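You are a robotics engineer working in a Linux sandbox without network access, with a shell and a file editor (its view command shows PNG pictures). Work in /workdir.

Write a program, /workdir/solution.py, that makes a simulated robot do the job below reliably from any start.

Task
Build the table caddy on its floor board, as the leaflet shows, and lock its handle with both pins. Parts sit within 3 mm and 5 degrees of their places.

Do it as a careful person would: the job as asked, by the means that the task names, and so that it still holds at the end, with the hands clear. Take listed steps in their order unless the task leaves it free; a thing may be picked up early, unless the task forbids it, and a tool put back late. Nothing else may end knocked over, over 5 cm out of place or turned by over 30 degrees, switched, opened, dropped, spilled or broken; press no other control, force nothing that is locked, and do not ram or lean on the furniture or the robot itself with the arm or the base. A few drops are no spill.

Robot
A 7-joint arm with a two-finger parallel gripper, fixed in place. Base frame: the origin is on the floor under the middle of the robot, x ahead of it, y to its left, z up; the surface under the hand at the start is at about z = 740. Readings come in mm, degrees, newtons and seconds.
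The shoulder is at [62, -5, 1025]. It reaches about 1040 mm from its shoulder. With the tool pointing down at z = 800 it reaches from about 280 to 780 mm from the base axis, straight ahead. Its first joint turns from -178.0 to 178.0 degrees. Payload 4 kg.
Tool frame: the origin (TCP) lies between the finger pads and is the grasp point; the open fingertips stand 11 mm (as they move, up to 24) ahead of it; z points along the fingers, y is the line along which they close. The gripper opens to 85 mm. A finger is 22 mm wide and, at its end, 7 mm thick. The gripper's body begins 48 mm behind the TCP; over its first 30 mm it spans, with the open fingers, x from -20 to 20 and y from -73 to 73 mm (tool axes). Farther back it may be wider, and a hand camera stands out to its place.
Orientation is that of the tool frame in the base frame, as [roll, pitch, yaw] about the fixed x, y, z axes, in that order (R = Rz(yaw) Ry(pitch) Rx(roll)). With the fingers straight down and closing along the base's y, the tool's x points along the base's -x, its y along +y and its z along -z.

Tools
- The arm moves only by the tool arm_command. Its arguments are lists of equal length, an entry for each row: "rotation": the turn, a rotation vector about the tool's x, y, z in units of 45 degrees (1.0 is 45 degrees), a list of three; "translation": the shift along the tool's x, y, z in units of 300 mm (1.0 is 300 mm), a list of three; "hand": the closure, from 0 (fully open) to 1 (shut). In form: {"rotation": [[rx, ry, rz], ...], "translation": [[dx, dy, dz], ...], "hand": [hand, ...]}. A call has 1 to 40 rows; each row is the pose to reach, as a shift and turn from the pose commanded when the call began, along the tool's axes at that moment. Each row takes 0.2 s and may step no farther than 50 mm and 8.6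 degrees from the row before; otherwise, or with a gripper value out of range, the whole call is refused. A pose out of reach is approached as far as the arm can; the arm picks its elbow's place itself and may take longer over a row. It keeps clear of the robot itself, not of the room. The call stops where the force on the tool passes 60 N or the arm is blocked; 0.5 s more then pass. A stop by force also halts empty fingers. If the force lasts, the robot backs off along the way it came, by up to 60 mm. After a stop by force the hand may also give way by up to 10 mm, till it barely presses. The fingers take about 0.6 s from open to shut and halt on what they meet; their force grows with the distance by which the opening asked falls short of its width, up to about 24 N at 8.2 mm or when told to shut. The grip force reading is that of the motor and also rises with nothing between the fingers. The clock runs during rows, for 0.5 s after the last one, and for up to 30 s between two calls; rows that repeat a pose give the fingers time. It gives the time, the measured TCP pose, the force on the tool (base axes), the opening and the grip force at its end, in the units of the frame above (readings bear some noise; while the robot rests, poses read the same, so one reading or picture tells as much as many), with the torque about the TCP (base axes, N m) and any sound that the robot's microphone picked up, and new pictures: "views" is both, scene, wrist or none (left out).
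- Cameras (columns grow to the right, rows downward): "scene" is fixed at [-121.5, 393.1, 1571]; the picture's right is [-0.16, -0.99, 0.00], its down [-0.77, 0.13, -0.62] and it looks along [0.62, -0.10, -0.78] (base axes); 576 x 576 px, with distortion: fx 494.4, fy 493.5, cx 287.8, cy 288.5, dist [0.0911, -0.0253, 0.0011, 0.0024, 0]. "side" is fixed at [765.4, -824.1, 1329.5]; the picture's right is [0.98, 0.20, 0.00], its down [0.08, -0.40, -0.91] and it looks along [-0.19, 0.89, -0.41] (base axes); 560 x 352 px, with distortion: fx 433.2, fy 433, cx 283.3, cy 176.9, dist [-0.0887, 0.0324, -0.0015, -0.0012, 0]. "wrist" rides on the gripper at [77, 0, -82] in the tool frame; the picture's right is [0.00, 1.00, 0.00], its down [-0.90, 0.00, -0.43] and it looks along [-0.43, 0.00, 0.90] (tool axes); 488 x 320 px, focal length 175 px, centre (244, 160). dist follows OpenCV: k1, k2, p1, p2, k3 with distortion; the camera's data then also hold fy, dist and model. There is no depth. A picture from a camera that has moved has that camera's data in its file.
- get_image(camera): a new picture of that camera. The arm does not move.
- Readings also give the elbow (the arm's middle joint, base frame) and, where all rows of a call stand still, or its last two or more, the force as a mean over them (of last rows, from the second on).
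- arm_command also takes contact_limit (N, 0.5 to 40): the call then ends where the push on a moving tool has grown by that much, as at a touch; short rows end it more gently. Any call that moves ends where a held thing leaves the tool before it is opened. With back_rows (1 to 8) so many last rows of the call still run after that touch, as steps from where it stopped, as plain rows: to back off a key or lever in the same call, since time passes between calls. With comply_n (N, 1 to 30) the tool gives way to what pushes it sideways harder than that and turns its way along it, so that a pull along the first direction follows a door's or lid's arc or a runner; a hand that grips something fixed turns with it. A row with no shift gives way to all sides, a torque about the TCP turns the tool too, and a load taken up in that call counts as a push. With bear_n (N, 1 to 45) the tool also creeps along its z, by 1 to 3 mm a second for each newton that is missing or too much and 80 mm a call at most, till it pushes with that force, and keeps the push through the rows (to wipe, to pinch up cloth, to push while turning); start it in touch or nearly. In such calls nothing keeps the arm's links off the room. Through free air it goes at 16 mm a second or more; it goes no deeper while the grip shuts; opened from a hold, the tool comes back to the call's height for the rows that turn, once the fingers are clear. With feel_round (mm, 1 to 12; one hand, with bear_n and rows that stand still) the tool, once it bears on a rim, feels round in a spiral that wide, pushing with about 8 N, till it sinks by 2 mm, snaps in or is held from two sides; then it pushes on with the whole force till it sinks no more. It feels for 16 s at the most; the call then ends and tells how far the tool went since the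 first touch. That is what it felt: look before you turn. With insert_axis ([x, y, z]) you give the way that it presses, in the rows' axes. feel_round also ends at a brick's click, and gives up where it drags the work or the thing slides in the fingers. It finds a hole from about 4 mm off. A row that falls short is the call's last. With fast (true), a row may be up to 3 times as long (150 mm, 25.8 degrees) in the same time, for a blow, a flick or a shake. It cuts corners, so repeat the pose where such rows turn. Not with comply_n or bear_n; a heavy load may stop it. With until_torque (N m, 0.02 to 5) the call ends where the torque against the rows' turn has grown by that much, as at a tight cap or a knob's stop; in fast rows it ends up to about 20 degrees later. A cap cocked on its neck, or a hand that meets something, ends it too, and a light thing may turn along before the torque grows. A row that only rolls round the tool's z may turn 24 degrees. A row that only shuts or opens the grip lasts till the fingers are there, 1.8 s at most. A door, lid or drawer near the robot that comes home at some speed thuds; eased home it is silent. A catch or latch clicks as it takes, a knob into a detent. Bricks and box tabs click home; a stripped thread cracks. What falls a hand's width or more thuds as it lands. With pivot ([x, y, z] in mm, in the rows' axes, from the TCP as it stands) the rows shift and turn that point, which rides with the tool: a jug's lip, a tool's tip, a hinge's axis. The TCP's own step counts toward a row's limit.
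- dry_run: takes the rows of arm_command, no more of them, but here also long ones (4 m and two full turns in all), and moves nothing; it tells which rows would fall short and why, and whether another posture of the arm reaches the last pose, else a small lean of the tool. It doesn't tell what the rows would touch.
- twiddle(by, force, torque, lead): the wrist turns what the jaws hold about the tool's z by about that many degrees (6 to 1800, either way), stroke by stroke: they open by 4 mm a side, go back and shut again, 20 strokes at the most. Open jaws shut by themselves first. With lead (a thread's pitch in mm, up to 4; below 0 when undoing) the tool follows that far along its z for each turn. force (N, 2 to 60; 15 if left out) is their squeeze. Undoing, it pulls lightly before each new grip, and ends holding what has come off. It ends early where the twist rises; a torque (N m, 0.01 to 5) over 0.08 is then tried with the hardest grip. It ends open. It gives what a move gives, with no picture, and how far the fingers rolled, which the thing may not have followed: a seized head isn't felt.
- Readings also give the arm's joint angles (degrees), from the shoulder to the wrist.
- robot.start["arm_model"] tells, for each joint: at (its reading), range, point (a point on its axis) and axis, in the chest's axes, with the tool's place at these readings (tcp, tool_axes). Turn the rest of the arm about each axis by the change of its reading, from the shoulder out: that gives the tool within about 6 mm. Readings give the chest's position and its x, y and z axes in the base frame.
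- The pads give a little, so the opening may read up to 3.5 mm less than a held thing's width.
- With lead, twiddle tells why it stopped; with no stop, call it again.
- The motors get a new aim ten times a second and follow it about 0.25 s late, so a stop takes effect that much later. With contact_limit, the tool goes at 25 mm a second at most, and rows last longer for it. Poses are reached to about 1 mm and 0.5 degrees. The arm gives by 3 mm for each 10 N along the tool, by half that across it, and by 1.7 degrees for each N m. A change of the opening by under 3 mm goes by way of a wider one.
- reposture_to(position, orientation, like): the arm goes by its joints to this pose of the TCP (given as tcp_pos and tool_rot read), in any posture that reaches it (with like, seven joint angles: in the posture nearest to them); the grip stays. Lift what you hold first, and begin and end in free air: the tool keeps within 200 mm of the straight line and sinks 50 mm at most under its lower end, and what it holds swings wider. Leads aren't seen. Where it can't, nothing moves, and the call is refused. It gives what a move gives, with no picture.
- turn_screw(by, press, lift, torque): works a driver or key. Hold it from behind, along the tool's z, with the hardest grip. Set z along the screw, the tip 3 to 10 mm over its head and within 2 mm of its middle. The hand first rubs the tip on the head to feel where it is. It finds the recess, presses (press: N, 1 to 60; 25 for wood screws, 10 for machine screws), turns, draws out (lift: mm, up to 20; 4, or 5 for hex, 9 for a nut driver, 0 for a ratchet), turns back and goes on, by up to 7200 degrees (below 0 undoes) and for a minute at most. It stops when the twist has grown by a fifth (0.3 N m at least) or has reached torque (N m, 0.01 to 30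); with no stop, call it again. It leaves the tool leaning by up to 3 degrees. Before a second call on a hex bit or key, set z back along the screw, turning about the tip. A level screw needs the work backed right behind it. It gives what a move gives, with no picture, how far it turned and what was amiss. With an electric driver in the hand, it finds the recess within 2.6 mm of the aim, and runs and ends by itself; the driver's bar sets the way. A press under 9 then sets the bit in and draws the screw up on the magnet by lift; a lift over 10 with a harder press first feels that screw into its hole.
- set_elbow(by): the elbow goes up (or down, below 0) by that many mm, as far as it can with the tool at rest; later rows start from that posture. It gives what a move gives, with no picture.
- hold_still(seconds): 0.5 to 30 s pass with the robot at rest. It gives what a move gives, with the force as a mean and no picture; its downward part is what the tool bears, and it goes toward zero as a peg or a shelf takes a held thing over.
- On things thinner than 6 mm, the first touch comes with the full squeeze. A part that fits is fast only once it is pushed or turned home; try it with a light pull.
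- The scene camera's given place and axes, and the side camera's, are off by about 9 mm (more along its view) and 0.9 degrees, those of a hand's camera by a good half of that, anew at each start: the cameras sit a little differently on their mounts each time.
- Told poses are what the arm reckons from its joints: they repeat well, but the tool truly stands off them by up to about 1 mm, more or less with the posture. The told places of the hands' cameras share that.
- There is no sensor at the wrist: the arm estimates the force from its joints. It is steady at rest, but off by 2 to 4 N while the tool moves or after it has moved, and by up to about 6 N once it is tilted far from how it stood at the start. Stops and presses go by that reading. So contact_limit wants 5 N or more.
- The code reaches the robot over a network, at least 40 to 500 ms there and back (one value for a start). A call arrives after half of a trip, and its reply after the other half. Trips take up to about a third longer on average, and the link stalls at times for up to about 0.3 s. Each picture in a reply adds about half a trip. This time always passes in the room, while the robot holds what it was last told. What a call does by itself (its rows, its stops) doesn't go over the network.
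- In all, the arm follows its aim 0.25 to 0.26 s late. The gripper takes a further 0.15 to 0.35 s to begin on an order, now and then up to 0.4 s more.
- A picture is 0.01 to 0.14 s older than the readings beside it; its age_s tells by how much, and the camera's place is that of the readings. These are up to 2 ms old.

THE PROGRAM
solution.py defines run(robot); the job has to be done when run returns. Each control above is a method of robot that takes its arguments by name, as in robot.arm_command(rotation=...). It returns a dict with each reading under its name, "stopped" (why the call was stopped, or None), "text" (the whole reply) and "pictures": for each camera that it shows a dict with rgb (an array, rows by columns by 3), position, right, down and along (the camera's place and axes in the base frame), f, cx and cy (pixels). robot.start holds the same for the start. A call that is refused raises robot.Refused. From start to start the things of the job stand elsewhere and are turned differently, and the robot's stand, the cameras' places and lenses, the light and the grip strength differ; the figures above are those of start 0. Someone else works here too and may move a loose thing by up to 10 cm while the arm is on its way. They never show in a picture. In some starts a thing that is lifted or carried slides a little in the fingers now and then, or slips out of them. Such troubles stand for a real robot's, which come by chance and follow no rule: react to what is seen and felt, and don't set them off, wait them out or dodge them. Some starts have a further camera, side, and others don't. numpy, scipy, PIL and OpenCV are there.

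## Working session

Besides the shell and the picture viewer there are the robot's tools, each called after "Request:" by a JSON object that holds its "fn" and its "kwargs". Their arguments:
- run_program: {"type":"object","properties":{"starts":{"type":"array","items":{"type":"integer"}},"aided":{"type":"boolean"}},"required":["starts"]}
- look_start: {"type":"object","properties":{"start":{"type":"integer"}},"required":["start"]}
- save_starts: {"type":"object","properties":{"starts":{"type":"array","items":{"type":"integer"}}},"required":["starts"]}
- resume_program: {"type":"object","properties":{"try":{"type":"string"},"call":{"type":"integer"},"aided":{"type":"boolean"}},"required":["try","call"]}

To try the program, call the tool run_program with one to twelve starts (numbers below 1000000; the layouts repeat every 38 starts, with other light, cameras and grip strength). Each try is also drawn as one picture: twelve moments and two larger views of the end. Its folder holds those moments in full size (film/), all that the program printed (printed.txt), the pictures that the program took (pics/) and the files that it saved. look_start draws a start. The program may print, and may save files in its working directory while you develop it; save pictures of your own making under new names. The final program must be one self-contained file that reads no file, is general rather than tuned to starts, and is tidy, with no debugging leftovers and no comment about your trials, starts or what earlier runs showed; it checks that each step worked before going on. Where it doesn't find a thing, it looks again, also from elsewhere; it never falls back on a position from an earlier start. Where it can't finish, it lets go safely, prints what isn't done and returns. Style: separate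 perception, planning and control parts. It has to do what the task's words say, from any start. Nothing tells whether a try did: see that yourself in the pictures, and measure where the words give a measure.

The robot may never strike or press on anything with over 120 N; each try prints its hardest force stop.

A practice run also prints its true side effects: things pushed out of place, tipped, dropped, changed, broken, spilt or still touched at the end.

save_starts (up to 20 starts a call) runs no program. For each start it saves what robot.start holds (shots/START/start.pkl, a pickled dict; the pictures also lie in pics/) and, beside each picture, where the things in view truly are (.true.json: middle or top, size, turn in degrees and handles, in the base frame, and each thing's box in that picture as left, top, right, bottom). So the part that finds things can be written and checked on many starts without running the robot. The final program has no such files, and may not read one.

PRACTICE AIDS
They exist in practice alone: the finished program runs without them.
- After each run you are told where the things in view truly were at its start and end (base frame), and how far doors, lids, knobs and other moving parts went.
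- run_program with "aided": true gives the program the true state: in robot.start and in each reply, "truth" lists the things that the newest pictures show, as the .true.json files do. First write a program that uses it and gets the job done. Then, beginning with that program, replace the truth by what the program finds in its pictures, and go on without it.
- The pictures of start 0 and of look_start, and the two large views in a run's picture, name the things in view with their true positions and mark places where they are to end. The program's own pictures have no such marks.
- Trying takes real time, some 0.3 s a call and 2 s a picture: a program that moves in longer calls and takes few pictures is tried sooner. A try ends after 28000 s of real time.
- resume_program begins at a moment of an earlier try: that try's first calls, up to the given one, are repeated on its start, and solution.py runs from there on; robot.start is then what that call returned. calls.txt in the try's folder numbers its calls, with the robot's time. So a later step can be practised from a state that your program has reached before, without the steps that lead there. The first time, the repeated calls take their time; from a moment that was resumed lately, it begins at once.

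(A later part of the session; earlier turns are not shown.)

```bash
cd /workdir && cat src/f_control.py
```

```text
# ======================================================================================
# Control
# ======================================================================================

class Trouble(Exception):
    """A step did not go as it should."""


class Moved(Trouble):
    """A thing is not where it was thought to be."""

    def __init__(self, body):
        super().__init__(f"the {body.name} is not where it was")
        self.body = body


class Stuck(Trouble):
    """The planner knows no way on."""


class GiveUp(Exception):
    """The job cannot be finished."""


LOOKOUT_Z = 1060.0
RETRY_OFFSETS = [(0, 0), (0, 0), (1.2, 0), (-1.2, 0), (0, 1.2), (0, -1.2), (2.4, 0), (-2.4, 0)]


class Arm:
    """The robot's arm and hand. Every move is given from the measured pose, so that errors don't add up."""

    def __init__(self, robot):
        self.robot, self.closure, self.hand = robot, 0.0, Body("hand", None)
        self.note(robot.start)

    def note(self, reply):
        self.pose = pose(reply["tcp_pos"], Rotation.from_euler("xyz", reply["tool_rot"], degrees=True).as_matrix())
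        self.hand.local = self.pose
        self.width = float(np.clip(reply["width"], 0, FULL_OPENING))
        self.joints, self.elbow = reply["joint angles"], np.array(reply["elbow"], float)
        self.stopped = reply.get("stopped")

    def call(self, control, **arguments):
        try:
            self.note(getattr(self.robot, control)(**arguments))
        except self.robot.Refused as refusal:
            raise Trouble(f"the robot refused a move: {refusal}") from refusal

    def follow(self, path, **options):
        """Goes through these tool poses, a row each. Returns False if the arm was stopped on the way."""
        path, origin = list(path), self.pose
        while path:
            rows = [inverse(origin) @ tool for tool in path[:40]]
            turns = [turn_vector(row[:3, :3]) for row in rows]
            count = next((i for i, vector in enumerate(turns) if np.linalg.norm(vector) > 165), len(rows))
            self.call("arm_command", rotation=[(vector / 45).tolist() for vector in turns[:count]],
                      translation=[(row[:3, 3] / 300).tolist() for row in rows[:count]],
                      hand=[self.closure] * count, views="none", **options)
            if self.stopped:
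                return False
            origin, path = path[count - 1], path[count:]
        return True

    def glide(self, goal, step=15.0, **options):
        """A straight move."""
        first, last = tool_coordinates(self.pose), tool_coordinates(goal)
        last[5] = first[5] + wrap(last[5] - first[5])
        return self.follow(smooth_path([first, last], step, 4.0), **options)

    def settle(self, goal, tries=2):
        """Takes up what friction in the joints has left of a move."""
        for _ in range(tries):
            distance, angle = gap(self.pose, goal)
            if distance > 0.35 or angle > 0.15:
                self.glide(goal)

    def set_opening(self, width):
        widths, closures = (0, 8.3, 17.3, 25.3, 41.9, 67.8, FULL_OPENING), (1, 0.9, 0.8, 0.7, 0.5, 0.2, 0)
        self.closure = float(np.interp(width, widths, closures))
        self.follow([self.pose] * 3)

    def rest(self):
        self.call("hold_still", seconds=0.5)

    def picture(self, camera):
        return self.robot.get_image(camera=camera)["pictures"][camera]


class Worker:
    """The skills: looking, travelling, taking a part and putting it somewhere."""

    def __init__(self, robot):
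        self.arm, self.reach = Arm(robot), Reach(robot.start)
        self.scene = Scene(robot.start, self.arm.hand)
        self.planner = Planner(self.scene, self.reach)
        self.held, self.grasp = None, None
        self.aim = np.eye(4)        # the tool pose at which the present move is to take or leave a part

    # ---- looking

    def view(self, name, picture):
        tool = self.arm.pose
        boxes = hand_boxes(round(self.arm.width)).grown(1.5).moved(tool)
        if name == "wrist":
            eye = np.array([picture["position"]], float)
            boxes = boxes.subset([boxes.subset(i).distance_to(eye)[0] > 8 for i in range(len(boxes.centre))])
        else:
            ends = (apply(tool, -self.reach.hand * Z), self.reach.shoulder)
            boxes = Boxes.join([boxes] + [Boxes.beam(end, self.arm.elbow, Z, 55, 55, 45) for end in ends])
        return self.scene.view(name, picture, boxes)

    def look(self, cameras=("wrist", "scene")):
        self.arm.rest()
        self.check_hold()
        return [self.view(name, self.arm.picture(name)) for name in cameras]

    def lookout(self, spot, height, roll):
        """A tool pose over a spot, drawn in as far as the arm needs, with the last joint at about `roll`."""
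        azimuth = self.reach.azimuth(spot)
        radius = max(np.linalg.norm(spot[:2] - self.reach.shoulder[:2]), 340)
        while True:
            tool = pose(self.reach.polar(radius, azimuth, height), turn(Z * (azimuth + roll)) @ POINTING_DOWN)
            if self.reach.judge(tool[None])[0][0] > 35 or radius < 340:
                return tool
            radius -= 15

    def look_from_above(self, spot, roll):
        hanging = apply(self.scene.in_hand(self.held), self.held.shape.corners)[:, 2].max() if self.held else 0
        self.travel(self.lookout(spot, LOOKOUT_Z + max(0, hanging - 70), roll))
        return self.look(self.scene.mounts)

    def seek(self, body, views=()):
        """Finds a thing that is not where it was thought to be, looking from further places if need be."""
        spot, side = body.middle(), np.sign(self.arm.joints[6])
        near_views = [view for view in views if view.name == "wrist"]
        for swing, roll in ((0, 60), (0, 150), (0, -60), (-22, -140), (22, -90), (-40, 0), (40, 90)):
            try:
                fresh = self.look_from_above(apply(flat(0, 0, 0, swing), spot), roll * side)
            except Moved:
                raise
            except Trouble:
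                continue
            if near_views and self.scene.locate(body, near_views + fresh, spot, 240 if swing == 0 else 520):
                if body.parent or body not in self.scene.parts.values() or self.held or self.examine(body):
                    return
            near_views += [view for view in fresh if view.name == "wrist"]
        raise GiveUp(f"the {body.name} is nowhere to be seen")

    def examine(self, part):
        """Measures a loose part from close by. Returns whether it is there."""
        views, spot, side = [], part.middle(), np.sign(self.arm.joints[6])
        for roll in (120, 20, -80):
            for height in (150, 230):
                tool = self.lookout(spot, spot[2] + height, roll * side)
                if hand_boxes(round(self.arm.width)).moved(tool).clearance(self.planner.obstacles()) > 25:
                    with contextlib.suppress(Trouble):
                        self.travel(tool)
                        views += self.look()
                        break
        return not views or self.scene.find(part, views, spot, 60)

    def check_on(self, body, views, bar_shifted=False):
        """Makes sure that a thing at rest is where it is thought to be."""
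        before = body.pose
        if not self.scene.follow_up(body, views, bar_shifted):
            raise Moved(body)
        distance, angle = gap(before, body.pose)
        if distance > 9 or angle > 5:
            raise Trouble(f"the {body.name} has shifted")

    def check_hold(self):
        """Notices a part that has left the fingers."""
        if self.held and abs(self.arm.width - self.grasp.width) > 2.5:
            part, self.held = self.held, None
            part.put(part.pose)
            self.scene.placed.discard(part)
            self.arm.set_opening(self.grasp.width + 2 * FINGER_ROOMS[-1])
            self.arm.glide(self.arm.pose @ pose(-self.grasp.standoff * Z), step=10.0)
            raise Moved(part)

    # ---- moving

    def raise_elbow(self):
        """The arm lets its elbow drift aside, while the planner reckons with it up."""
        sag = self.reach.joints(self.arm.pose[None])[1][0, 2] - self.arm.elbow[2]
        if sag > 20:
            self.arm.call("set_elbow", by=sag)
            self.check_hold()

    def travel(self, goal):
        """Takes the hand to a pose through free air."""
        for _ in range(3):
            path = self.planner.route(self.arm.pose, goal, round(self.arm.width), self.held, self.arm.joints[6])
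            if path is None:
                self.feel_to(shifted(self.arm.pose, np.clip(LOOKOUT_Z - self.arm.pose[2, 3], 0, 40) * Z))
                continue
            arrived = self.arm.follow(path)
            self.check_hold()
            if not arrived:
                break
            self.raise_elbow()
            distance, angle = gap(self.arm.pose, goal)
            if distance < 8 and angle < 4:
                return
        raise Trouble("the arm did not get through")

    def ease_to(self, goal):
        """A slow, straight move."""
        self.arm.glide(goal, step=6.0)
        self.check_hold()

    def feel_to(self, goal, limit=8.0):
        """A straight move that ends at a touch. Returns how far it fell short."""
        self.arm.glide(goal, step=5.0, contact_limit=limit)
        self.check_hold()
        return gap(self.arm.pose, goal)[0]

    def carrying(self, frame):
        """The tool pose that brings the held part to this pose."""
        return frame @ inverse(self.scene.in_hand(self.held))

    # ---- taking and putting

    def take(self, part, grasp):
        arm, scene, source = self.arm, self.scene, self.planner.source_of(part)
        self.aim = source.pose @ grasp.tool
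        opening = self.planner.opening(self.aim, grasp, self.planner.obstacles(part))[0]
        arm.set_opening(opening)
        self.travel(self.aim @ pose(-grasp.standoff * Z))
        self.check_on(part, self.look())
        tool = part.pose @ grasp.tool
        arm.glide(tool @ pose((8 - grasp.standoff) * Z))
        if self.feel_to(tool @ pose(-8 * Z)) > 3 or self.feel_to(tool) > 3:
            arm.glide(tool @ pose(-grasp.standoff * Z))
            raise Moved(part)
        arm.settle(tool)
        miss = inverse(tool) @ arm.pose
        arm.set_opening(0)
        if abs(arm.width - grasp.width) > 2:
            arm.set_opening(opening)
            arm.glide(tool @ pose(-grasp.standoff * Z))
            raise Moved(part)
        part.anchor = inverse(grasp.tool @ in_pad_plane(miss))
        scene.hang(part)
        self.held, self.grasp = part, grasp
        if source.run:
            self.ease_to(shifted(arm.pose, -source.run * source.way_in))

    def measure_hold(self, station, views, refine=True):
        """Corrects where the held part sits in the fingers and makes sure that it can still get to its station.

        Returns whether it has slid.
        """
        part = self.held
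        seen, slid = self.scene.follow_hold(part, views, refine)
        if not seen and part.shape is not PIN:
            raise Trouble(f"the {part.name} is not seen where it should be in the fingers")
        if slid > LEAST_SLIDE:
            self.grasp = Grasp(part.shape, inverse(part.anchor), self.grasp.width)
            if np.isinf(self.planner.costs(part, station, [self.grasp])[0]):
                raise Trouble(f"the {part.name} has slid too far in the fingers")
        return slid > LEAST_SLIDE

    def hovering(self, station):
        """The tool pose that holds the part before a station; higher over a socket, as far as the arm reaches."""
        extras = (35, 18, 0) if station.way_in[2] < -0.9 else (0,)
        tools = np.array([self.carrying(station.short_of(station.run + extra)) for extra in extras])
        return next((tool for tool, margin in zip(tools, self.reach.judge(tools)[0]) if margin > 8), tools[-1])

    def hover(self, station):
        self.aim = self.carrying(station.pose)
        self.travel(self.hovering(station))

    def line_up(self, station):
        """Measures the held part and its station, and brings the part to just before the way in."""
        near = False
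        for _ in range(6):
            views = self.look()
            slid = self.measure_hold(station, views, not (near and self.held.shape is PIN))   # its tip merges with a hole
            if station.parent:
                self.check_on(station.parent, views)
            near = not slid
            goal = self.carrying(station.short_of(station.depth + 5)) if near else self.hovering(station)
            distance, angle = gap(self.arm.pose, goal)
            self.ease_to(goal)
            if near and distance < 2 and angle < 0.8:
                return

    def push_in(self, station, offset):
        """Moves the held part along its way in till it meets something. Returns how far it is from its place."""
        stages = np.arange(station.depth + 1.5, 4, -9.0 if np.any(station.lean) else -16.5)
        for distance in np.append(stages, -6):
            goal = shifted(self.carrying(station.short_of(distance)), offset)
            if self.feel_to(goal, 9.0) > 3 and distance > 0:
                break
            if distance > station.depth:
                self.arm.settle(goal)
        return (station.pose - self.held.pose)[:3, 3] @ station.way_in

    def put(self, station):
        """Lowers the held part into a station and lets go of it there."""
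        part = self.held
        self.hover(station)
        for x, y in RETRY_OFFSETS:
            self.line_up(station)
            if self.push_in(station, station.pose[:3, :3] @ (x, y, 0)) < (5.0 if part.shape is PIN else 2.5):
                return self.let_go(station)
            self.ease_to(self.carrying(station.short_of(station.depth + 8)))
            self.ease_to(self.hovering(station))
        raise Trouble(f"the {part.name} does not go in")

    def enter_hole(self, station):
        """Brings the tip of the held bar into an end board. A miss shows as the light caddy gives way."""
        floor = station.parent
        for across, up in RETRY_OFFSETS[:6]:
            self.line_up(station)
            before, offset = floor.pose, floor.pose[:3, :3] @ (0, across, up)
            tools = [shifted(self.carrying(station.short_of(station.depth + way)), offset) for way in (1.5, -14, 8)]
            self.ease_to(tools[0])
            self.arm.settle(tools[0])
            entered = self.feel_to(tools[1], 7.0) < 3 and self.scene.follow_up(floor, self.look())
            if entered and gap(before, floor.pose)[0] < 3:
                return
            self.ease_to(tools[2])
        raise Trouble("the handle bar does not go into its hole")

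    def slide(self, station):
        """Pushes the held bar on along its length to a station."""
        distance = (station.pose - self.held.pose)[:3, 3] @ station.way_in
        for left in np.linspace(distance, 0, 2 + int(abs(distance) / 40))[1:]:
            self.feel_to(self.carrying(station.short_of(left)), 7.0)

    def rock(self, station):
        """The end boards lean with the bar that rubs in them: ever shorter strokes leave them upright round it."""
        strokes = [0] + [reach * (-1) ** i for i, reach in enumerate(np.arange(9.0, 1.5, -0.8))] + [0, 0]
        self.arm.follow(self.carrying(station.short_of(-way))
                        for way in np.interp(np.arange(0, len(strokes) - 1, 0.2), range(len(strokes)), strokes))
        self.check_hold()
        self.arm.settle(self.carrying(station.pose))

    def let_go(self, station):
        part, self.held = self.held, None
        tool = self.arm.pose
        part.put(station.pose, station.parent)
        self.scene.placed.add(part)
        self.arm.set_opening(self.planner.opening(tool, self.grasp, self.planner.obstacles(part))[0])
        self.arm.glide(tool @ pose(-self.grasp.standoff * Z), step=10.0)
        self.check_on(part, self.look(), bar_shifted=part.shape is BAR)
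```

```bash
cd /workdir && cat src/g_job.py x_debug.py x_probe.py mkprobe.py dev.py t15.py
```

```text
# ======================================================================================
# The job
# ======================================================================================

STEPS = {END_BOARD: "both end boards", RAIL: "both side rails", DIVIDER: "the divider", BAR: "the handle bar",
         PIN: "both pins"}
BALANCED_X = SLOT_X - 3     # the middle of a bar that is balanced in one end board
MOST_SETBACKS = 30
MOST_MOVES = 60


class Job(Worker):
    """The leaflet's steps, in their order."""

    def __init__(self, robot):
        super().__init__(robot)
        self.first_views = [self.view(name, picture) for name, picture in robot.start["pictures"].items()]
        self.centrings = 0

    # ---- finding things

    def survey(self):
        """Finds everything on the table and corrects the cameras' places."""
        scene, arm = self.scene, self.arm
        camera = next(view for view in self.first_views if view.name == "scene").pose
        spot = apply(camera, Z * (TABLE_Z - camera[2, 3]) / camera[2, 2])
        seed = flat(0, 0, TABLE_Z - FLOOR.low[2])
        spot = propose(self.first_views, scene.usual, [(FLOOR, np.eye(4))], seed, spot, 450, Boxes.join([]), 1)[0][1][:3, 3]
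        arm.glide(shifted(arm.pose, max(0, LOOKOUT_Z - arm.pose[2, 3]) * Z), step=30)
        self.straighten_arm()
        side = np.sign(arm.joints[6])
        for scale in (1.0, 0.8, 1.15):
            views = []
            for swing, roll, inward in ((0, 150, 0.9), (-8, 70, 1), (8, -70, 1)):
                views += self.look_from_above(apply(flat(0, 0, 0, swing * side), spot) * inward * scale, roll * side)
            if scene.align_cameras(views, spot):
                break
            side = -side
        else:
            raise GiveUp("the floor board is nowhere to be seen")
        for body in (scene.kits["end kit"], scene.leaflet, scene.kits["rail kit"], scene.bar):
            if not scene.find(body, views, scene.floor.middle(), 520):
                body.put(scene.floor.pose)
                self.seek(body, views)
            scene.calibrate(views)
        for roll in (-140, -50, 45, 140):
            with contextlib.suppress(Trouble):
                self.travel(self.lookout(scene.floor.middle(), 900, roll * side))
                views += self.look(["wrist"])
        scene.calibrate(views)

    def straighten_arm(self):
        """Brings the arm into the elbow-up posture that the planner reckons with."""
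        joints = self.arm.joints
        if joints[1] < 0 or abs(joints[4]) > 45:
            azimuth = self.reach.azimuth(self.arm.pose[:3, 3])
            self.arm.call("reposture_to", position=self.arm.pose[:3, 3].tolist(), orientation=[180, 0, azimuth + 120],
                          like=[azimuth, 20, 0, 80, 0, 80, 120])

    # ---- what is done and what is not

    def sitter(self, shape, parent, local):
        """The part that sits in a seat, if any."""
        for part in self.scene.parts.values():
            if part.shape is shape and part.parent is parent:
                gaps = [gap(part.local @ twin, local) for twin in shape.twins]
                if any(distance < 3 and angle < 5 for distance, angle in gaps):
                    return part
        return None

    def open_seats(self, shape):
        return [seat for seat in self.scene.seats(shape) if not self.sitter(shape, *seat)]

    def spare(self, shape):
        seated = [self.sitter(shape, *seat) for seat in self.scene.seats(shape)]
        return [part for part in self.scene.parts.values() if part.shape is shape and part not in seated]

    def undone(self):
        return [shape for shape in STEPS if self.open_seats(shape)]

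    # ---- the steps

    def fetch(self, parts, goals):
        """Gets one of the parts into the hand. Returns the station that it is to be brought to."""
        move = self.planner.next_move([self.held] if self.held else parts, goals, self.grasp if self.held else None)
        if move is None:
            raise Stuck(f"no way to bring the {parts[0].name} to its place")
        if not self.held:
            self.take(*move[:2])
        return move[2]

    def fit_part(self, shape):
        """Puts an end board, a slat or a pin in from above. A pin leans away from the end board till it is past it."""
        goals = [[Station(local, parent, depth=SEAT_DEPTH[shape], lean=Y * 5 * np.sign(local[0, 3]) * (shape is PIN))]
                 for parent, local in self.open_seats(shape)]
        self.put(self.fetch(self.spare(shape), goals))

    def start_handle(self):
        """Pushes the bar through one end board till it is balanced there."""
        floor, bar = self.scene.floor, self.scene.bar
        entries = [Station(flat(-side * BALANCED_X, 0, HOLE_Z), floor, side * X, depth=134) for side in (1, -1)]
        station = self.fetch([bar], [entries])
        if station.parent is not floor:
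            return self.put(station)
        self.hover(station)
        self.enter_hole(station)
        self.slide(station)
        self.let_go(station)

    def push_handle(self):
        """Takes the bar that hangs in an end board and pushes it on: through the other one, or just to the middle."""
        floor, bar = self.scene.floor, self.scene.bar
        offset, begin = bar.local[0, 3], Station(bar.local, floor)
        target = np.sign(offset) * BALANCED_X if abs(offset) > BALANCED_X + 15 else 0.0
        level = min((flat(target, 0, HOLE_Z) @ twin for twin in BAR.twins), key=lambda seat: gap(seat, bar.local)[1])
        home = Station(level, floor, -np.sign(offset) * X, depth=36, run=abs(offset - target))
        grasp = self.planner.cheapest(bar, *self.planner.taking(bar), [home])[1]
        if grasp is None:
            raise Stuck("no way to push the handle bar through")
        self.take(bar, grasp)
        try:
            if abs(offset) > 25 and not target:
                self.enter_hole(home)
            else:
                self.centrings += not target
                self.measure_hold(home, self.look())
        except Trouble:
            if self.held:
                self.ease_to(self.carrying(begin.pose))
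                self.let_go(begin)
            raise
        self.slide(home)
        if not target:
            self.scene.follow_up(floor, self.look())
            self.rock(home)
        self.let_go(home)

    def next_step(self):
        """Does the next move that the leaflet asks for. Returns False if there is none."""
        bar, undone = self.scene.bar, self.undone()
        if not undone:
            return False
        off_centre = undone[0] is PIN and len(self.open_seats(PIN)) == 2 and abs(bar.local[0, 3]) > 1.3
        if self.held and self.held.shape is not undone[0]:
            self.set_down()
        elif off_centre and not self.held and self.centrings < 2:
            self.push_handle()
        elif undone[0] is not BAR:
            self.fit_part(undone[0])
        elif bar.parent is self.scene.floor:
            self.push_handle()
        else:
            self.start_handle()
        return True

    def inspect(self):
        """Checks each part of the caddy from above, with the hand well clear."""
        floor, side = self.scene.floor, np.sign(self.arm.joints[6])
        views = self.look_from_above(floor.middle(), 80 * side) + self.look_from_above(floor.middle(), -80 * side)
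        for part in self.scene.parts.values():
            if not self.scene.confirmed(views, [part]) or part.shape is END_BOARD:
                self.check_on(part, views, bar_shifted=True)

    def recover(self, trouble):
        """Finds again whatever has moved or is lost; after other trouble, checks on everything."""
        scene = self.scene
        lost = [body for body in (scene.floor, *scene.parts.values()) if body not in scene.things()]
        if isinstance(trouble, Moved):
            lost += [trouble.body] * (trouble.body not in lost)
        elif isinstance(trouble, Stuck) and self.held:
            return self.lay_down()
        elif not lost:
            views = self.look_from_above(scene.floor.middle(), 60 * np.sign(self.arm.joints[6]))
            if self.held:
                scene.follow_hold(self.held, views)
                self.grasp = Grasp(self.held.shape, inverse(self.held.anchor), self.grasp.width)
            roots = {part.lineage()[-1] for part in scene.parts.values()} - {scene.hand} | {scene.floor}
            lost = [root for root in scene.things() if root in roots
                    and (not scene.follow_up(root, views, bar_shifted=True)
                         or isinstance(trouble, Stuck) and root in scene.parts.values())]
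        for body in lost:
            self.seek(body)

    def build(self):
        trouble, setbacks = None, 0
        for _ in range(MOST_MOVES):
            try:
                if trouble:
                    self.recover(trouble)
                    trouble = None
                if not self.next_step():
                    self.inspect()
                    if not self.undone():
                        return
            except Trouble as setback:
                trouble, setbacks = setback, setbacks + (6 if isinstance(setback, Stuck) else 1)
                if not isinstance(setback, Moved):
                    self.planner.failures.append(self.aim)
                if setbacks > MOST_SETBACKS:
                    break
        raise GiveUp(str(trouble or "the parts do not stay in their places"))

    def set_down(self):
        """Puts the held part into a holder or onto the table."""
        rest = self.planner.cheapest(self.held, [self.grasp], np.zeros(1), self.planner.rests(self.held))[2]
        if rest is None:
            raise Stuck(f"no place to set the {self.held.name} down")
        self.put(rest)

    def lay_down(self):
        """Lowers the held part onto a free spot however it hangs in the fingers, and lets go."""
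        spot, ground = self.planner.free_spots(self.held, 1)[0]
        self.hover(Station(resting_pose(self.held.shape, self.held.pose[:3, :3], ground + 30, spot)))
        self.feel_to(shifted(self.arm.pose, (ground - self.arm.pose[2, 3]) * Z), 6.0)
        self.let_go(Station(self.held.pose))

    def stand_down(self):
        """Puts down whatever is held and takes the hand away."""
        for way in (self.set_down, self.lay_down):
            with contextlib.suppress(Trouble):
                if self.held:
                    way()
        with contextlib.suppress(Trouble):
            self.travel(self.lookout(self.arm.pose[:3, 3], LOOKOUT_Z, 0))


def run(robot):
    job = Job(robot)
    try:
        job.survey()
        job.build()
        print("The caddy is built and its handle is locked with both pins.")
    except (GiveUp, Trouble) as reason:
        job.stand_down()
        print(f"Stopped: {reason}. Not fitted: {', '.join(STEPS[shape] for shape in job.undone()) or 'nothing'}.")
import pickle, time, traceback, sys
np.set_printoptions(suppress=True,precision=2,linewidth=200)
_LOG=open('log.txt','w'); _D={'n':0,'truth':None,'t':0,'calls':0,'pics':0}
def _p(*a): print(f"[{_D['calls']:3d} {_D['t']:5.0f}]",*a,file=_LOG,flush=True)
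def _p6(T): return np.r_[T[:3,3],turn_vector(T[:3,:3])]
class _Robot:
    def __init__(s,r): s.r=r; s.start=r.start; s.Refused=r.Refused
    def __getattr__(s,k):
        f=getattr(s.r,k)
        def g(**kw):
            rep=f(**kw); _D['calls']+=1; _D['t']=rep.get('time',_D['t']) or _D['t']
            if rep.get('truth'): _D['truth']=rep['truth']
            if k!='get_image':
                _D['last']=rep
                snd=[l for l in rep['text'].splitlines() if 'sound' in l.lower() or 'heard' in l.lower()]
                if rep.get('stopped') or snd or k=='set_elbow' or (k=='arm_command' and 'contact_limit' in kw): _p('   ',k,len(kw.get('hand',[])),np.array(rep['tcp_pos']),'F',np.array(rep['force']),'w',rep['width'],(rep.get('stopped') or '')[:45],np.array(rep['joint angles']) if k=='set_elbow' else '',snd or '')
            return rep
        return g
_NAMES={END_BOARD:'end board',RAIL:'side rail',DIVIDER:'short divider',BAR:'handle bar',PIN:'locking pin',FLOOR:'caddy floor'}
def _err(b):
    c=[t for t in _D['truth'] or [] if t['name']==_NAMES.get(b.shape)]
    if not c: return ''
    t=min(c,key=lambda t:np.linalg.norm(t['centre']-b.middle())); return f"err {np.round(b.middle()-t['centre'],1)} tilt {t['tilt']}"
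def _overlay(views,bodies,scene,tag):
    ims=[]
    for v in views[:3]:
        S=EdgeSamples(v,bodies,solids_of(scene.things())); s=2 if v.name=='wrist' else 4
        im=cv2.resize(v.rgb,None,fx=s,fy=s,interpolation=cv2.INTER_CUBIC)
        if S.count:
            off,con=S.measure(1.5)
            for p,o,c in zip(S.pixels,off,con):
                q=(p+0.5)*s-0.5; cv2.circle(im,(int(q[0]*16),int(q[1]*16)),12,(0,255,0) if abs(o)<0.7 and c>0.04 else (255,0,255),-1,cv2.LINE_AA,4)
        if v.name!='wrist':
            c=np.clip(v.project(bodies[-1].middle())[0],80,v.size-80).astype(int); im=im[(c[1]-80)*s:(c[1]+80)*s,(c[0]-70)*s:(c[0]+70)*s]
        ims.append(cv2.copyMakeBorder(im,0,max(0,640-im.shape[0]),0,0,0)[:640])
    cv2.imwrite(f"o{_D['calls']:03d}_{tag}.jpg",np.hstack(ims)[...,::-1],[1,88])
def _state(scene):
    B=[scene.hand,scene.grip,scene.floor,scene.leaflet,*scene.kits.values(),*scene.parts.values()]
    return dict(bodies={b.name:(b.local.copy(),b.parent.name if b.parent else None,b in scene.placed) for b in B},anchors={b.name:b.anchor for b in B},mounts={n:m.local.copy() for n,m in scene.mounts.items()},usual=scene.usual)
def _dump(scene,views,tag,extra):
    vs=[dict(name=v.name,png=cv2.imencode('.png',v.rgb)[1],told=v.told,focal=v.focal,centre=v.centre,dist=v.distortion,boxes=(v.robot_boxes.centre,v.robot_boxes.half,v.robot_boxes.axes)) for v in views]
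    pickle.dump(dict(state=_state(scene),views=vs,truth=_D['truth'],extra=extra),open(f"d{_D['calls']:03d}_{tag}.pkl",'wb'))
def _wrap(cls,name,pre=None,post=None):
    f=getattr(cls,name)
    def g(self,*a,**k):
        x=pre(self,*a,**k) if pre else None
        r=f(self,*a,**k)
        if post: post(self,x,r,*a,**k)
        return r
    setattr(cls,name,g)
def _sup(s,views,bodies): return ' '.join(f'{v.name[:2]}{a:.2f}/{n}' for v in views[:3] for a,n in [s.support([v],bodies)])
def _pre_up(s,b,views,*a,**k): _dump(s,views,'up',b.name); return b.pose
def _post_up(s,x,r,b,views,*a,**k):
    _p('follow_up',b.name,r,'moved',_p6(inverse(x)@b.pose),f'barx {s.bar.local[0,3]:.1f}' if s.bar.parent is s.floor else '',_sup(s,views,[b]),_err(b)); _overlay(views,s.family(b.lineage()[-1])[:-1]+[s.family(b.lineage()[-1])[-1]],s,'up')
def _pre_hold(s,b,views,*a,**k): _dump(s,views,'hold',b.name)
def _post_hold(s,x,r,b,views,*a,**k): _p('hold',b.name,r[0],f'{r[1]:.1f}','slid',_p6(s.in_hand(b)@inverse(_D['anchor'])),_sup(s,views,[b]),_err(b)); _overlay(views,[b],s,'hold')
_wrap(Scene,'follow_up',_pre_up,_post_up); _wrap(Scene,'follow_hold',_pre_hold,_post_hold)
_wrap(Scene,'find',lambda s,b,views,*a,**k:_dump(s,views,'find',(b.name,a)) if _D['calls']>40 else None,lambda s,x,r,b,views,*a,**k:_p('find',b.name,r,_p6(b.pose),f'{s.support(views,[b])[0]:.2f}',_err(b)))
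def _desc(s,g,part): return f'w{g.width:.0f} tip{np.round(apply(g.tool,Z*fingertip(g.width)))} tilt{np.degrees(np.arccos(min(1,-(part@g.tool)[2,2]))):.0f}'
_wrap(Worker,'take',lambda s,part,g:_p('TAKE',part.name,_desc(s,g,part.pose)),lambda s,x,r,*a:(_D.update(anchor=s.held.anchor),_p('  taken w',s.arm.width,np.array(s.arm.joints))))
_wrap(Worker,'put',lambda s,st:_p('PUT',st.parent and st.parent.name,_p6(st.local),_desc(s,s.grasp,st.pose)))
_wrap(Worker,'enter_hole',lambda s,st:_p('ENTER',_p6(st.local),_desc(s,s.grasp,st.pose)))
_wrap(Worker,'seek',lambda s,b,*a:_p('SEEK',b.name,b.middle()))
_wrap(Worker,'examine',lambda s,b:_p('EXAMINE',b.name))
_wrap(Job,'inspect',lambda s:_p('INSPECT'),lambda s,x,r:_p('  ',{n:np.round(_p6(p.local),1).tolist() for n,p in s.scene.parts.items()}))
_wrap(Worker,'push_in',None,lambda s,x,r,st,*a:_p('  pushed: short',round(r,1),'off',_p6(inverse(st.pose)@s.held.pose),np.array(s.arm.joints)))
_ti=Trouble.__init__
def _tinit(s,*a): Exception.__init__(s,*a); _p('TROUBLE',*a); _D.setdefault('tr',[]).append(f"{_D['calls']}:{a[0][4:40]}")
Trouble.__init__=_tinit
_run=run
def run(robot):
    t=time.process_time()
    try: _run(_Robot(robot))
    except Exception: _p(traceback.format_exc()); print(traceback.format_exc()[-300:])
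    _p('cpu',time.process_time()-t); print('troubles:',len(_D.get('tr',[])),list(dict.fromkeys(_D.get('tr',[])))[:4],'t',_D['t'])

def run(robot):
    arm=Arm(robot); arm.closure=1.0
    seat=np.array([[0.6747295000739872, 0.7380611902650391, -0.0024044031383426137, 506.7630202111819], [-0.7380625816255015, 0.6747321328607535, 0.00041771938093632083, 531.1142745854683], [0.0019306305212816676, 0.0014927523984832169, 0.9999970221735961, 908.4818456088772], [0.0, 0.0, 0.0, 1.0]]); inh=np.array([[0.0019739856858628437, 0.854691558181063, 0.5191323952081388, -19.86907596952574], [0.9999975866004855, -0.001186469546530117, -0.0018490763151152916, 0.3304018575351151], [-0.0009644551394297915, 0.5191347923844464, -0.854691837542773, 21.344641979364724], [0.0, 0.0, 0.0, 1.0]]); bar=np.array([[0.7380611902650389, -0.6747295000739875, -0.0024044031383426137, 428.54776926819454], [0.6747321328607537, 0.7380625816255013, 0.00041771938093632083, 459.58932674718085], [0.0014927523984832162, -0.0019306305212816682, 0.9999970221735961, 900.3236376772492], [0.0, 0.0, 0.0, 1.0]])
    st=Station(inverse(bar)@seat,Body('b',None,bar),depth=24,lean=Y*5.0)
    out={}
    G=np.arange(-3,4)*0.8
    for a,b in sorted(itertools.product(G,G),key=lambda q:-np.hypot(*q)):
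        off=bar[:3,:3]@(a*1.0,b,0)
        T=lambda d: shifted(st.short_of(d)@inverse(inh),off)
        arm.glide(T(26.5),step=3); arm.settle(T(26.5)); arm.glide(T(19),step=5,contact_limit=6)
        tip=apply(inverse(bar)@arm.pose@inh,(0,0,-24)); out[a,b]=8-tip[2]; arm.glide(T(27),step=4)
    print('rows outward, cols across')
    for a in G: print(f'{a:4.1f}',' '.join(f'{out[a,b]:4.1f}' for b in G))
from dev import *
run,call,name,x=sys.argv[1],int(sys.argv[2]),sys.argv[3],float(sys.argv[4])
sc,views,d=load(f'runs/{run}/d{call:03d}_up.pkl'); sc.follow_up(sc.bar,views)
p=sc.B[name]; seat=min((sc.bar.pose@flat(x,0,8,90)@t for t in PIN.twins),key=lambda s:gap(s,p.pose)[1])
open('x_probe.py','w').write(f'''
def run(robot):
    arm=Arm(robot); arm.closure=1.0
    seat=np.array({seat.tolist()}); inh=np.array({sc.in_hand(p).tolist()}); bar=np.array({sc.bar.pose.tolist()})
    st=Station(inverse(bar)@seat,Body('b',None,bar),depth=24,lean=Y*{5*np.sign(x)})
    out={{}}
    G=np.arange(-3,4)*0.8
    for a,b in sorted(itertools.product(G,G),key=lambda q:-np.hypot(*q)):
        off=bar[:3,:3]@(a*{np.sign(x)},b,0)
        T=lambda d: shifted(st.short_of(d)@inverse(inh),off)
        arm.glide(T(26.5),step=3); arm.settle(T(26.5)); arm.glide(T(19),step=5,contact_limit=6)
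        tip=apply(inverse(bar)@arm.pose@inh,(0,0,-24)); out[a,b]=8-tip[2]; arm.glide(T(27),step=4)
    print('rows outward, cols across')
    for a in G: print(f'{{a:4.1f}}',' '.join(f'{{out[a,b]:4.1f}}' for b in G))
''')
import glob,pickle,sys,time
exec(''.join(open(f).read() for f in sorted(glob.glob('/workdir/src/[a-z]_*.py'))))
from tl import start,truth
from sheet import sheet
np.set_printoptions(suppress=True,precision=2,linewidth=170)
CAM_IN_TOOL=None
def tool_of(r): return pose(r['tcp_pos'],Rotation.from_euler('xyz',r['tool_rot'],degrees=True).as_matrix())
def overlay(view,bodies,everything=None,s=3,crop=None,meas=False):
    im=cv2.resize(view.rgb,None,fx=s,fy=s,interpolation=cv2.INTER_CUBIC)
    S=EdgeSamples(view,bodies,solids_of(everything or bodies))
    if S.count:
        off,con=S.measure(1.5)
        for p,o,c in zip(S.pixels,off,con):
            q=(p+0.5)*s-0.5
            cv2.circle(im,(int(round(q[0]*16)),int(round(q[1]*16))),10,(0,255,0) if abs(o)<0.6 and c>0.04 else (255,0,255),-1,cv2.LINE_AA,4)
        if crop=='auto':
            lo=np.maximum(S.pixels.min(0)-12,0).astype(int); hi=(S.pixels.max(0)+12).astype(int); crop=(lo[0],lo[1],hi[0],hi[1])
    if crop is not None and crop!='auto': im=im[crop[1]*s:crop[3]*s,crop[0]*s:crop[2]*s]
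    return im
def p6(T): return np.r_[T[:3,3],turn_vector(T[:3,:3])]
def true_bodies(i):
    t=truth(i); B={}
    f=t['caddy floor'][0]; B['floor']=Body('floor',FLOOR,flat(*f['centre'][:2],756,f['yaw']))
    e=t['end board']; d=t['short divider'][0]; mid=np.mean([x['centre'] for x in e],0); 
    for yaw in (d['yaw'],d['yaw']+180):
        K=flat(*d['centre'][:2],749,yaw)@flat(30,85,0)
        if np.linalg.norm(apply(K,(-27.5,45,0))[:2]-mid[:2])<30: B['end kit']=Body('end kit',END_KIT,K)
    r=t['side rail']; mid=np.mean([x['centre'] for x in r],0); yaw=wrap(2*(r[0]['yaw']-90+45))/2-45
    B['rail kit']=Body('rail kit',RAIL_KIT,flat(*mid[:2],749,yaw)@flat(-44,0,0))
    for n,(sh,k,loc) in PARTS.items(): B[n]=Body(n,sh,loc.copy(),B[k])
    if 'handle bar' in t:
        b=t['handle bar'][0]; B['bar']=Body('bar',BAR,flat(*b['centre'],b['yaw']))
    return B

def load(path):
    """returns scene, views, dump"""
    d=pickle.load(open(path,'rb')); st=d['state']
    hand=Body('hand',None); sc=Scene({'pictures':st['mounts']},hand); sc.usual=st['usual']
    B={b.name:b for b in [sc.hand,sc.grip,sc.floor,sc.leaflet,*sc.kits.values(),*sc.parts.values()]}
    for n,(loc,par,pl) in st['bodies'].items():
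        B[n].local=loc.copy(); B[n].parent=B[par] if par else None
        if pl: sc.placed.add(B[n])
        B[n].anchor=st.get('anchors',{}).get(n,B[n].local)
    for n,m in st['mounts'].items(): sc.mounts[n].local=m.copy()
    views=[]
    for v in d['views']:
        T=v['told']
        pic=dict(rgb=cv2.imdecode(v['png'],1),right=T[:3,0],down=T[:3,1],along=T[:3,2],position=T[:3,3],f=v['focal'][0],fy=v['focal'][1],cx=v['centre'][0]+0.5,cy=v['centre'][1]+0.5,dist=v['dist'])
        views.append(View(v['name'],pic,sc.mounts[v['name']],Boxes(*v['boxes'])))
    sc.B=B
    return sc,views,d
def rectify(view,frame,z,xr,yr,s=6):
    xs=np.arange(xr[0],xr[1],1/s); ys=np.arange(yr[1],yr[0],-1/s)
    g=np.stack(np.meshgrid(xs,ys),-1); P=apply(frame,np.dstack([g,np.full(g.shape[:2],z)]))
    px=view.project(P)[0].astype(np.float32)
    return cv2.remap(view.rgb,px,None,cv2.INTER_CUBIC)
from dev import *
def mk(run,call,tag='up'):
    sc,views,d=load(f'runs/{run}/d{call:03d}_{tag}.pkl')
    i=int(run.split('start')[1])%38
    pl=Planner(sc,Reach(start(i))); return sc,views,d,pl
if __name__=='__main__':
  for run,call in (('010_start2',242),('010_start3',187)):
    sc,views,d,pl=mk(run,call)
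    print(run,'floor',p6(sc.floor.pose),'bar',p6(sc.bar.pose),'leaflet',p6(sc.leaflet.pose))
    bar,floor=sc.bar,sc.floor
    g,c=pl.taking(bar); print('take feasible',np.isfinite(c).sum(),'of',len(g))
    entries = [Station(flat(side * (3 - SLOT_X), 0, HOLE_Z), floor, side * X, depth=134) for side in (1, -1)]
    for e in entries:
        for t in e.twins(BAR):
            cc=pl.costs(bar,t,g); print('  entry',p6(t.pose),np.isfinite(cc).sum(),np.isfinite(cc+c).sum())
    print('rests',len(pl.rests(bar)),pl.free_spots(bar,3))
```

```bash
cd /workdir && ls runs | tail -20; for d in runs/01[3-9]*; do echo $d; cat $d/printed.txt | head -12; done; grep -n "pin 1\|pushed" runs/012_start24/log.txt | sed -n 1,200p | grep -n "pin 1\|pushed" | tail -75 | head -40 | cut -c1-200
```

```text
008_start0
009_start0
009_start2
009_start24
010_start0
010_start1
010_start2
010_start24
010_start3
010_start4
011_start4
012_start0
012_start1
012_start15
012_start19
012_start2
012_start24
012_start3
012_start4
013_start24
runs/013_start24
rows outward, cols across
-2.4  1.3  1.1  1.2  5.0  4.7  4.6  1.1
-1.6  1.0  1.2  1.2  0.9  5.2  5.3  1.0
-0.8  1.2  1.3  1.1  1.2  1.0  1.1  1.2
 0.0  1.0  1.2  1.2  1.1  1.2  1.0  1.1
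 0.8  1.2  1.3  1.1  1.1  1.1  1.2  1.2
 1.6  1.3  1.1  1.2  1.1  1.0  1.3  1.1
 2.4  1.2  1.4  1.1  1.1  1.1  1.1  1.1
65:290:[634   959] hold pin 1 True 0.7 slid [-0.2   0.3   0.73 -0.08 -1.01 -0.12] wr0.82/17 sc1.00/15 err [ 0.6 -0.7 -1.2] tilt 3
66:294:[639   966]   pushed: short 23.2 off [-0.33  2.18 23.15 -4.63  0.03  0.24] [ 63.5  41.4  23.2  70.3 -17.3  45.    2.8]
67:295:[644   972] hold pin 1 True 1.2 slid [-0.15  0.24  0.85 -0.08 -1.43 -0.07] wr0.94/17 sc0.94/16 err [ 0.7  0.  -1.8] tilt 3
68:297:[648   977] hold pin 1 True 3.2 slid [-1.8   0.33  2.73 -0.08 -0.68 -0.11] wr0.82/17 sc0.85/13 err [-0.1 -0.8 -4. ] tilt 2
69:299:[652   982] hold pin 1 True 1.9 slid [-1.7   0.22  2.1  -0.04 -1.14 -0.04] wr0.94/17 sc0.88/17 err [ 0.2 -0.6 -3.5] tilt 3
70:301:[656   987] hold pin 1 True 2.2 slid [-1.7   0.22  2.1  -0.04 -1.14 -0.04] wr0.94/17 sc0.67/15 err [ 0.  -1.2 -3.6] tilt 3
71:305:[661   995]   pushed: short 21.2 off [ 1.2   2.77 21.2  -4.45 -0.14 -0.09] [ 63.5  41.3  23.1  70.6 -16.7  44.5   2.2]
72:306:[666  1001] hold pin 1 True 1.5 slid [-1.76  0.3   2.33 -0.1  -1.07 -0.09] wr0.94/17 sc0.76/17 err [ 0.1 -1.  -3.7] tilt 3
73:308:[670  1006] hold pin 1 True 2.8 slid [-0.02  0.29  0.59 -0.11 -1.46 -0.06] wr0.88/17 sc0.73/15 err [ 0.6 -0.3 -1.1] tilt 3
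74:310:[674  1011] hold pin 1 True 0.7 slid [ 0.16  0.29  0.78 -0.1  -1.68 -0.1 ] wr0.93/17 sc0.81/16 err [ 0.2 -0.8 -2. ] tilt 3
75:312:[678  1016] hold pin 1 True 0.8 slid [ 0.16  0.29  0.78 -0.1  -1.68 -0.1 ] wr0.88/17 sc1.00/12 err [ 0.4  0.  -1.7] tilt 2
76:316:[683  1023]   pushed: short 23.1 off [-1.54  2.5  23.1  -4.53  0.16 -0.2 ] [ 63.7  40.9  22.8  71.5 -16.7  43.5   1.9]
77:317:[688  1029] hold pin 1 True 0.6 slid [ 0.17  0.22  0.88 -0.11 -1.62 -0.06] wr0.88/17 sc0.94/16 err [ 0.5 -0.7 -1.2] tilt 2
78:319:[692  1034] hold pin 1 True 1.5 slid [ 0.17  0.22  0.88 -0.11 -1.62 -0.06] wr0.88/17 sc0.93/14 err [ 0.5 -0.1 -0.9] tilt 2
79:323:[697  1042]   pushed: short 22.9 off [ 0.43  4.16 22.87 -4.86  0.11  0.12] [ 63.2  41.2  23.   70.8 -17.5  44.3   3. ]
80:324:[702  1048] hold pin 1 True 0.6 slid [-0.06  0.3   0.67 -0.11 -1.72 -0.11] wr0.99/17 sc0.94/16 err [ 0.7 -0.8 -1.5] tilt 2
81:326:[706  1053] hold pin 1 True 0.6 slid [-0.06  0.3   0.67 -0.11 -1.72 -0.11] wr0.82/17 sc0.87/15 err [ 0.5 -0.9 -0.9] tilt 2
82:330:[711  1060]   pushed: short 23.3 off [-0.02  2.35 23.34 -4.21  0.16 -0.17] [ 64.1  40.6  23.7  72.5 -17.8  42.6   2.9]
83:331:[716  1066] hold pin 1 True 0.7 slid [ 0.01  0.36  0.57 -0.11 -1.71 -0.12] wr0.93/17 sc0.88/16 err [-0.2 -0.3 -1.5] tilt 2
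84:333:[720  1071] hold pin 1 True 1.5 slid [ 0.01  0.36  0.57 -0.11 -1.71 -0.12] wr0.82/17 sc0.87/15 err [ 0.1 -0.6 -1.6] tilt 2
85:337:[725  1079]   pushed: short 23.2 off [ 2.01  2.41 23.2  -4.72  0.24  0.28] [ 62.6  41.   22.   71.2 -16.9  43.8   3. ]
86:338:[730  1085] hold pin 1 True 0.5 slid [-0.03  0.26  0.59 -0.08 -1.6  -0.11] wr0.88/17 sc0.94/16 err [-0.1 -0.8 -1.4] tilt 2
87:340:[734  1090] hold pin 1 True 0.8 slid [-0.03  0.26  0.59 -0.08 -1.6  -0.11] wr0.82/17 sc1.00/15 err [ 0.6  0.1 -1.4] tilt 2
88:344:[739  1097]   pushed: short 22.9 off [-3.53  2.28 22.89 -4.44  0.3  -0.5 ] [ 64.1  41.2  23.5  71.1 -17.4  43.7   1.8]
89:345:[741  1102] TROUBLE the pin 1 does not go in
90:346:[746  1107] hold pin 1 True 1.0 slid [-0.31  0.32  0.38  0.03 -1.98 -0.01] sc1.00/24 wr0.88/17 si1.00/2 err [ 0.6 -0.7 -0.6] tilt 29
91:350:[750  1114] hold pin 1 True 0.3 slid [-0.03  0.44  0.82 -0.13 -1.67 -0.16] wr1.00/17 sc0.88/16 err [ 0.2 -0.8 -1.1] tilt 2
92:352:[754  1119] hold pin 1 True 1.3 slid [-0.03  0.44  0.82 -0.13 -1.67 -0.16] wr0.76/17 sc0.85/13 err [ 0.3 -0.5 -1. ] tilt 2
93:356:[759  1126]   pushed: short 23.6 off [-0.12  3.04 23.58 -4.69  0.07  0.09] [ 63.4  41.1  22.7  71.1 -16.6  43.8   2.2]
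94:357:[764  1132] hold pin 1 True 0.4 slid [-0.23  0.39  0.78 -0.13 -1.66 -0.13] wr0.94/17 sc0.94/16 err [ 0.5 -0.2 -1. ] tilt 2
95:359:[768  1137] hold pin 1 True 0.5 slid [-0.23  0.39  0.78 -0.13 -1.66 -0.13] wr0.88/17 sc0.86/14 err [-0.1 -0.5 -1.3] tilt 2
96:363:[773  1145]   pushed: short 23.3 off [-0.43  2.71 23.29 -4.5  -0.11 -0.03] [ 63.7  41.   23.1  71.5 -17.1  43.5   2.5]
97:364:[778  1151] hold pin 1 True 0.7 slid [-0.17  0.32  0.54 -0.11 -1.66 -0.13] wr0.94/17 sc0.94/16 err [ 0.6 -0.6 -1.5] tilt 2
98:366:[782  1156] hold pin 1 True 0.8 slid [-0.17  0.32  0.54 -0.11 -1.66 -0.13] wr0.88/17 sc1.00/12 err [ 0.6 -0.5 -1.2] tilt 2
99:370:[787  1163]   pushed: short 23.1 off [ 1.02  2.77 23.07 -4.19  0.09  0.08] [ 63.5  40.9  23.2  71.9 -17.6  43.    3.1]
100:371:[792  1169] hold pin 1 True 0.5 slid [-0.06  0.36  0.65 -0.1  -1.68 -0.12] wr0.88/17 sc0.94/16 err [ 0.9 -0.1 -1.7] tilt 3
101:373:[796  1174] hold pin 1 True 1.2 slid [-0.06  0.36  0.65 -0.1  -1.68 -0.12] wr0.82/17 sc0.92/13 err [ 0.1 -0.5 -0.9] tilt 2
102:377:[801  1182]   pushed: short 23.5 off [-0.45  2.45 23.47 -4.72 -0.32 -0.01] [ 63.6  41.1  22.6  71.  -15.9  44.    1.6]
103:378:[806  1188] hold pin 1 True 0.4 slid [-0.09  0.46  0.8  -0.15 -1.72 -0.13] wr0.94/17 sc1.00/16 err [ 0.8 -0.2 -1.2] tilt 2
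104:380:[810  1193] hold pin 1 True 0.5 slid [-0.09  0.46  0.8  -0.15 -1.72 -0.13] wr0.82/17 sc0.86/14 err [ 1.1 -0.8 -0.9] tilt 2
```

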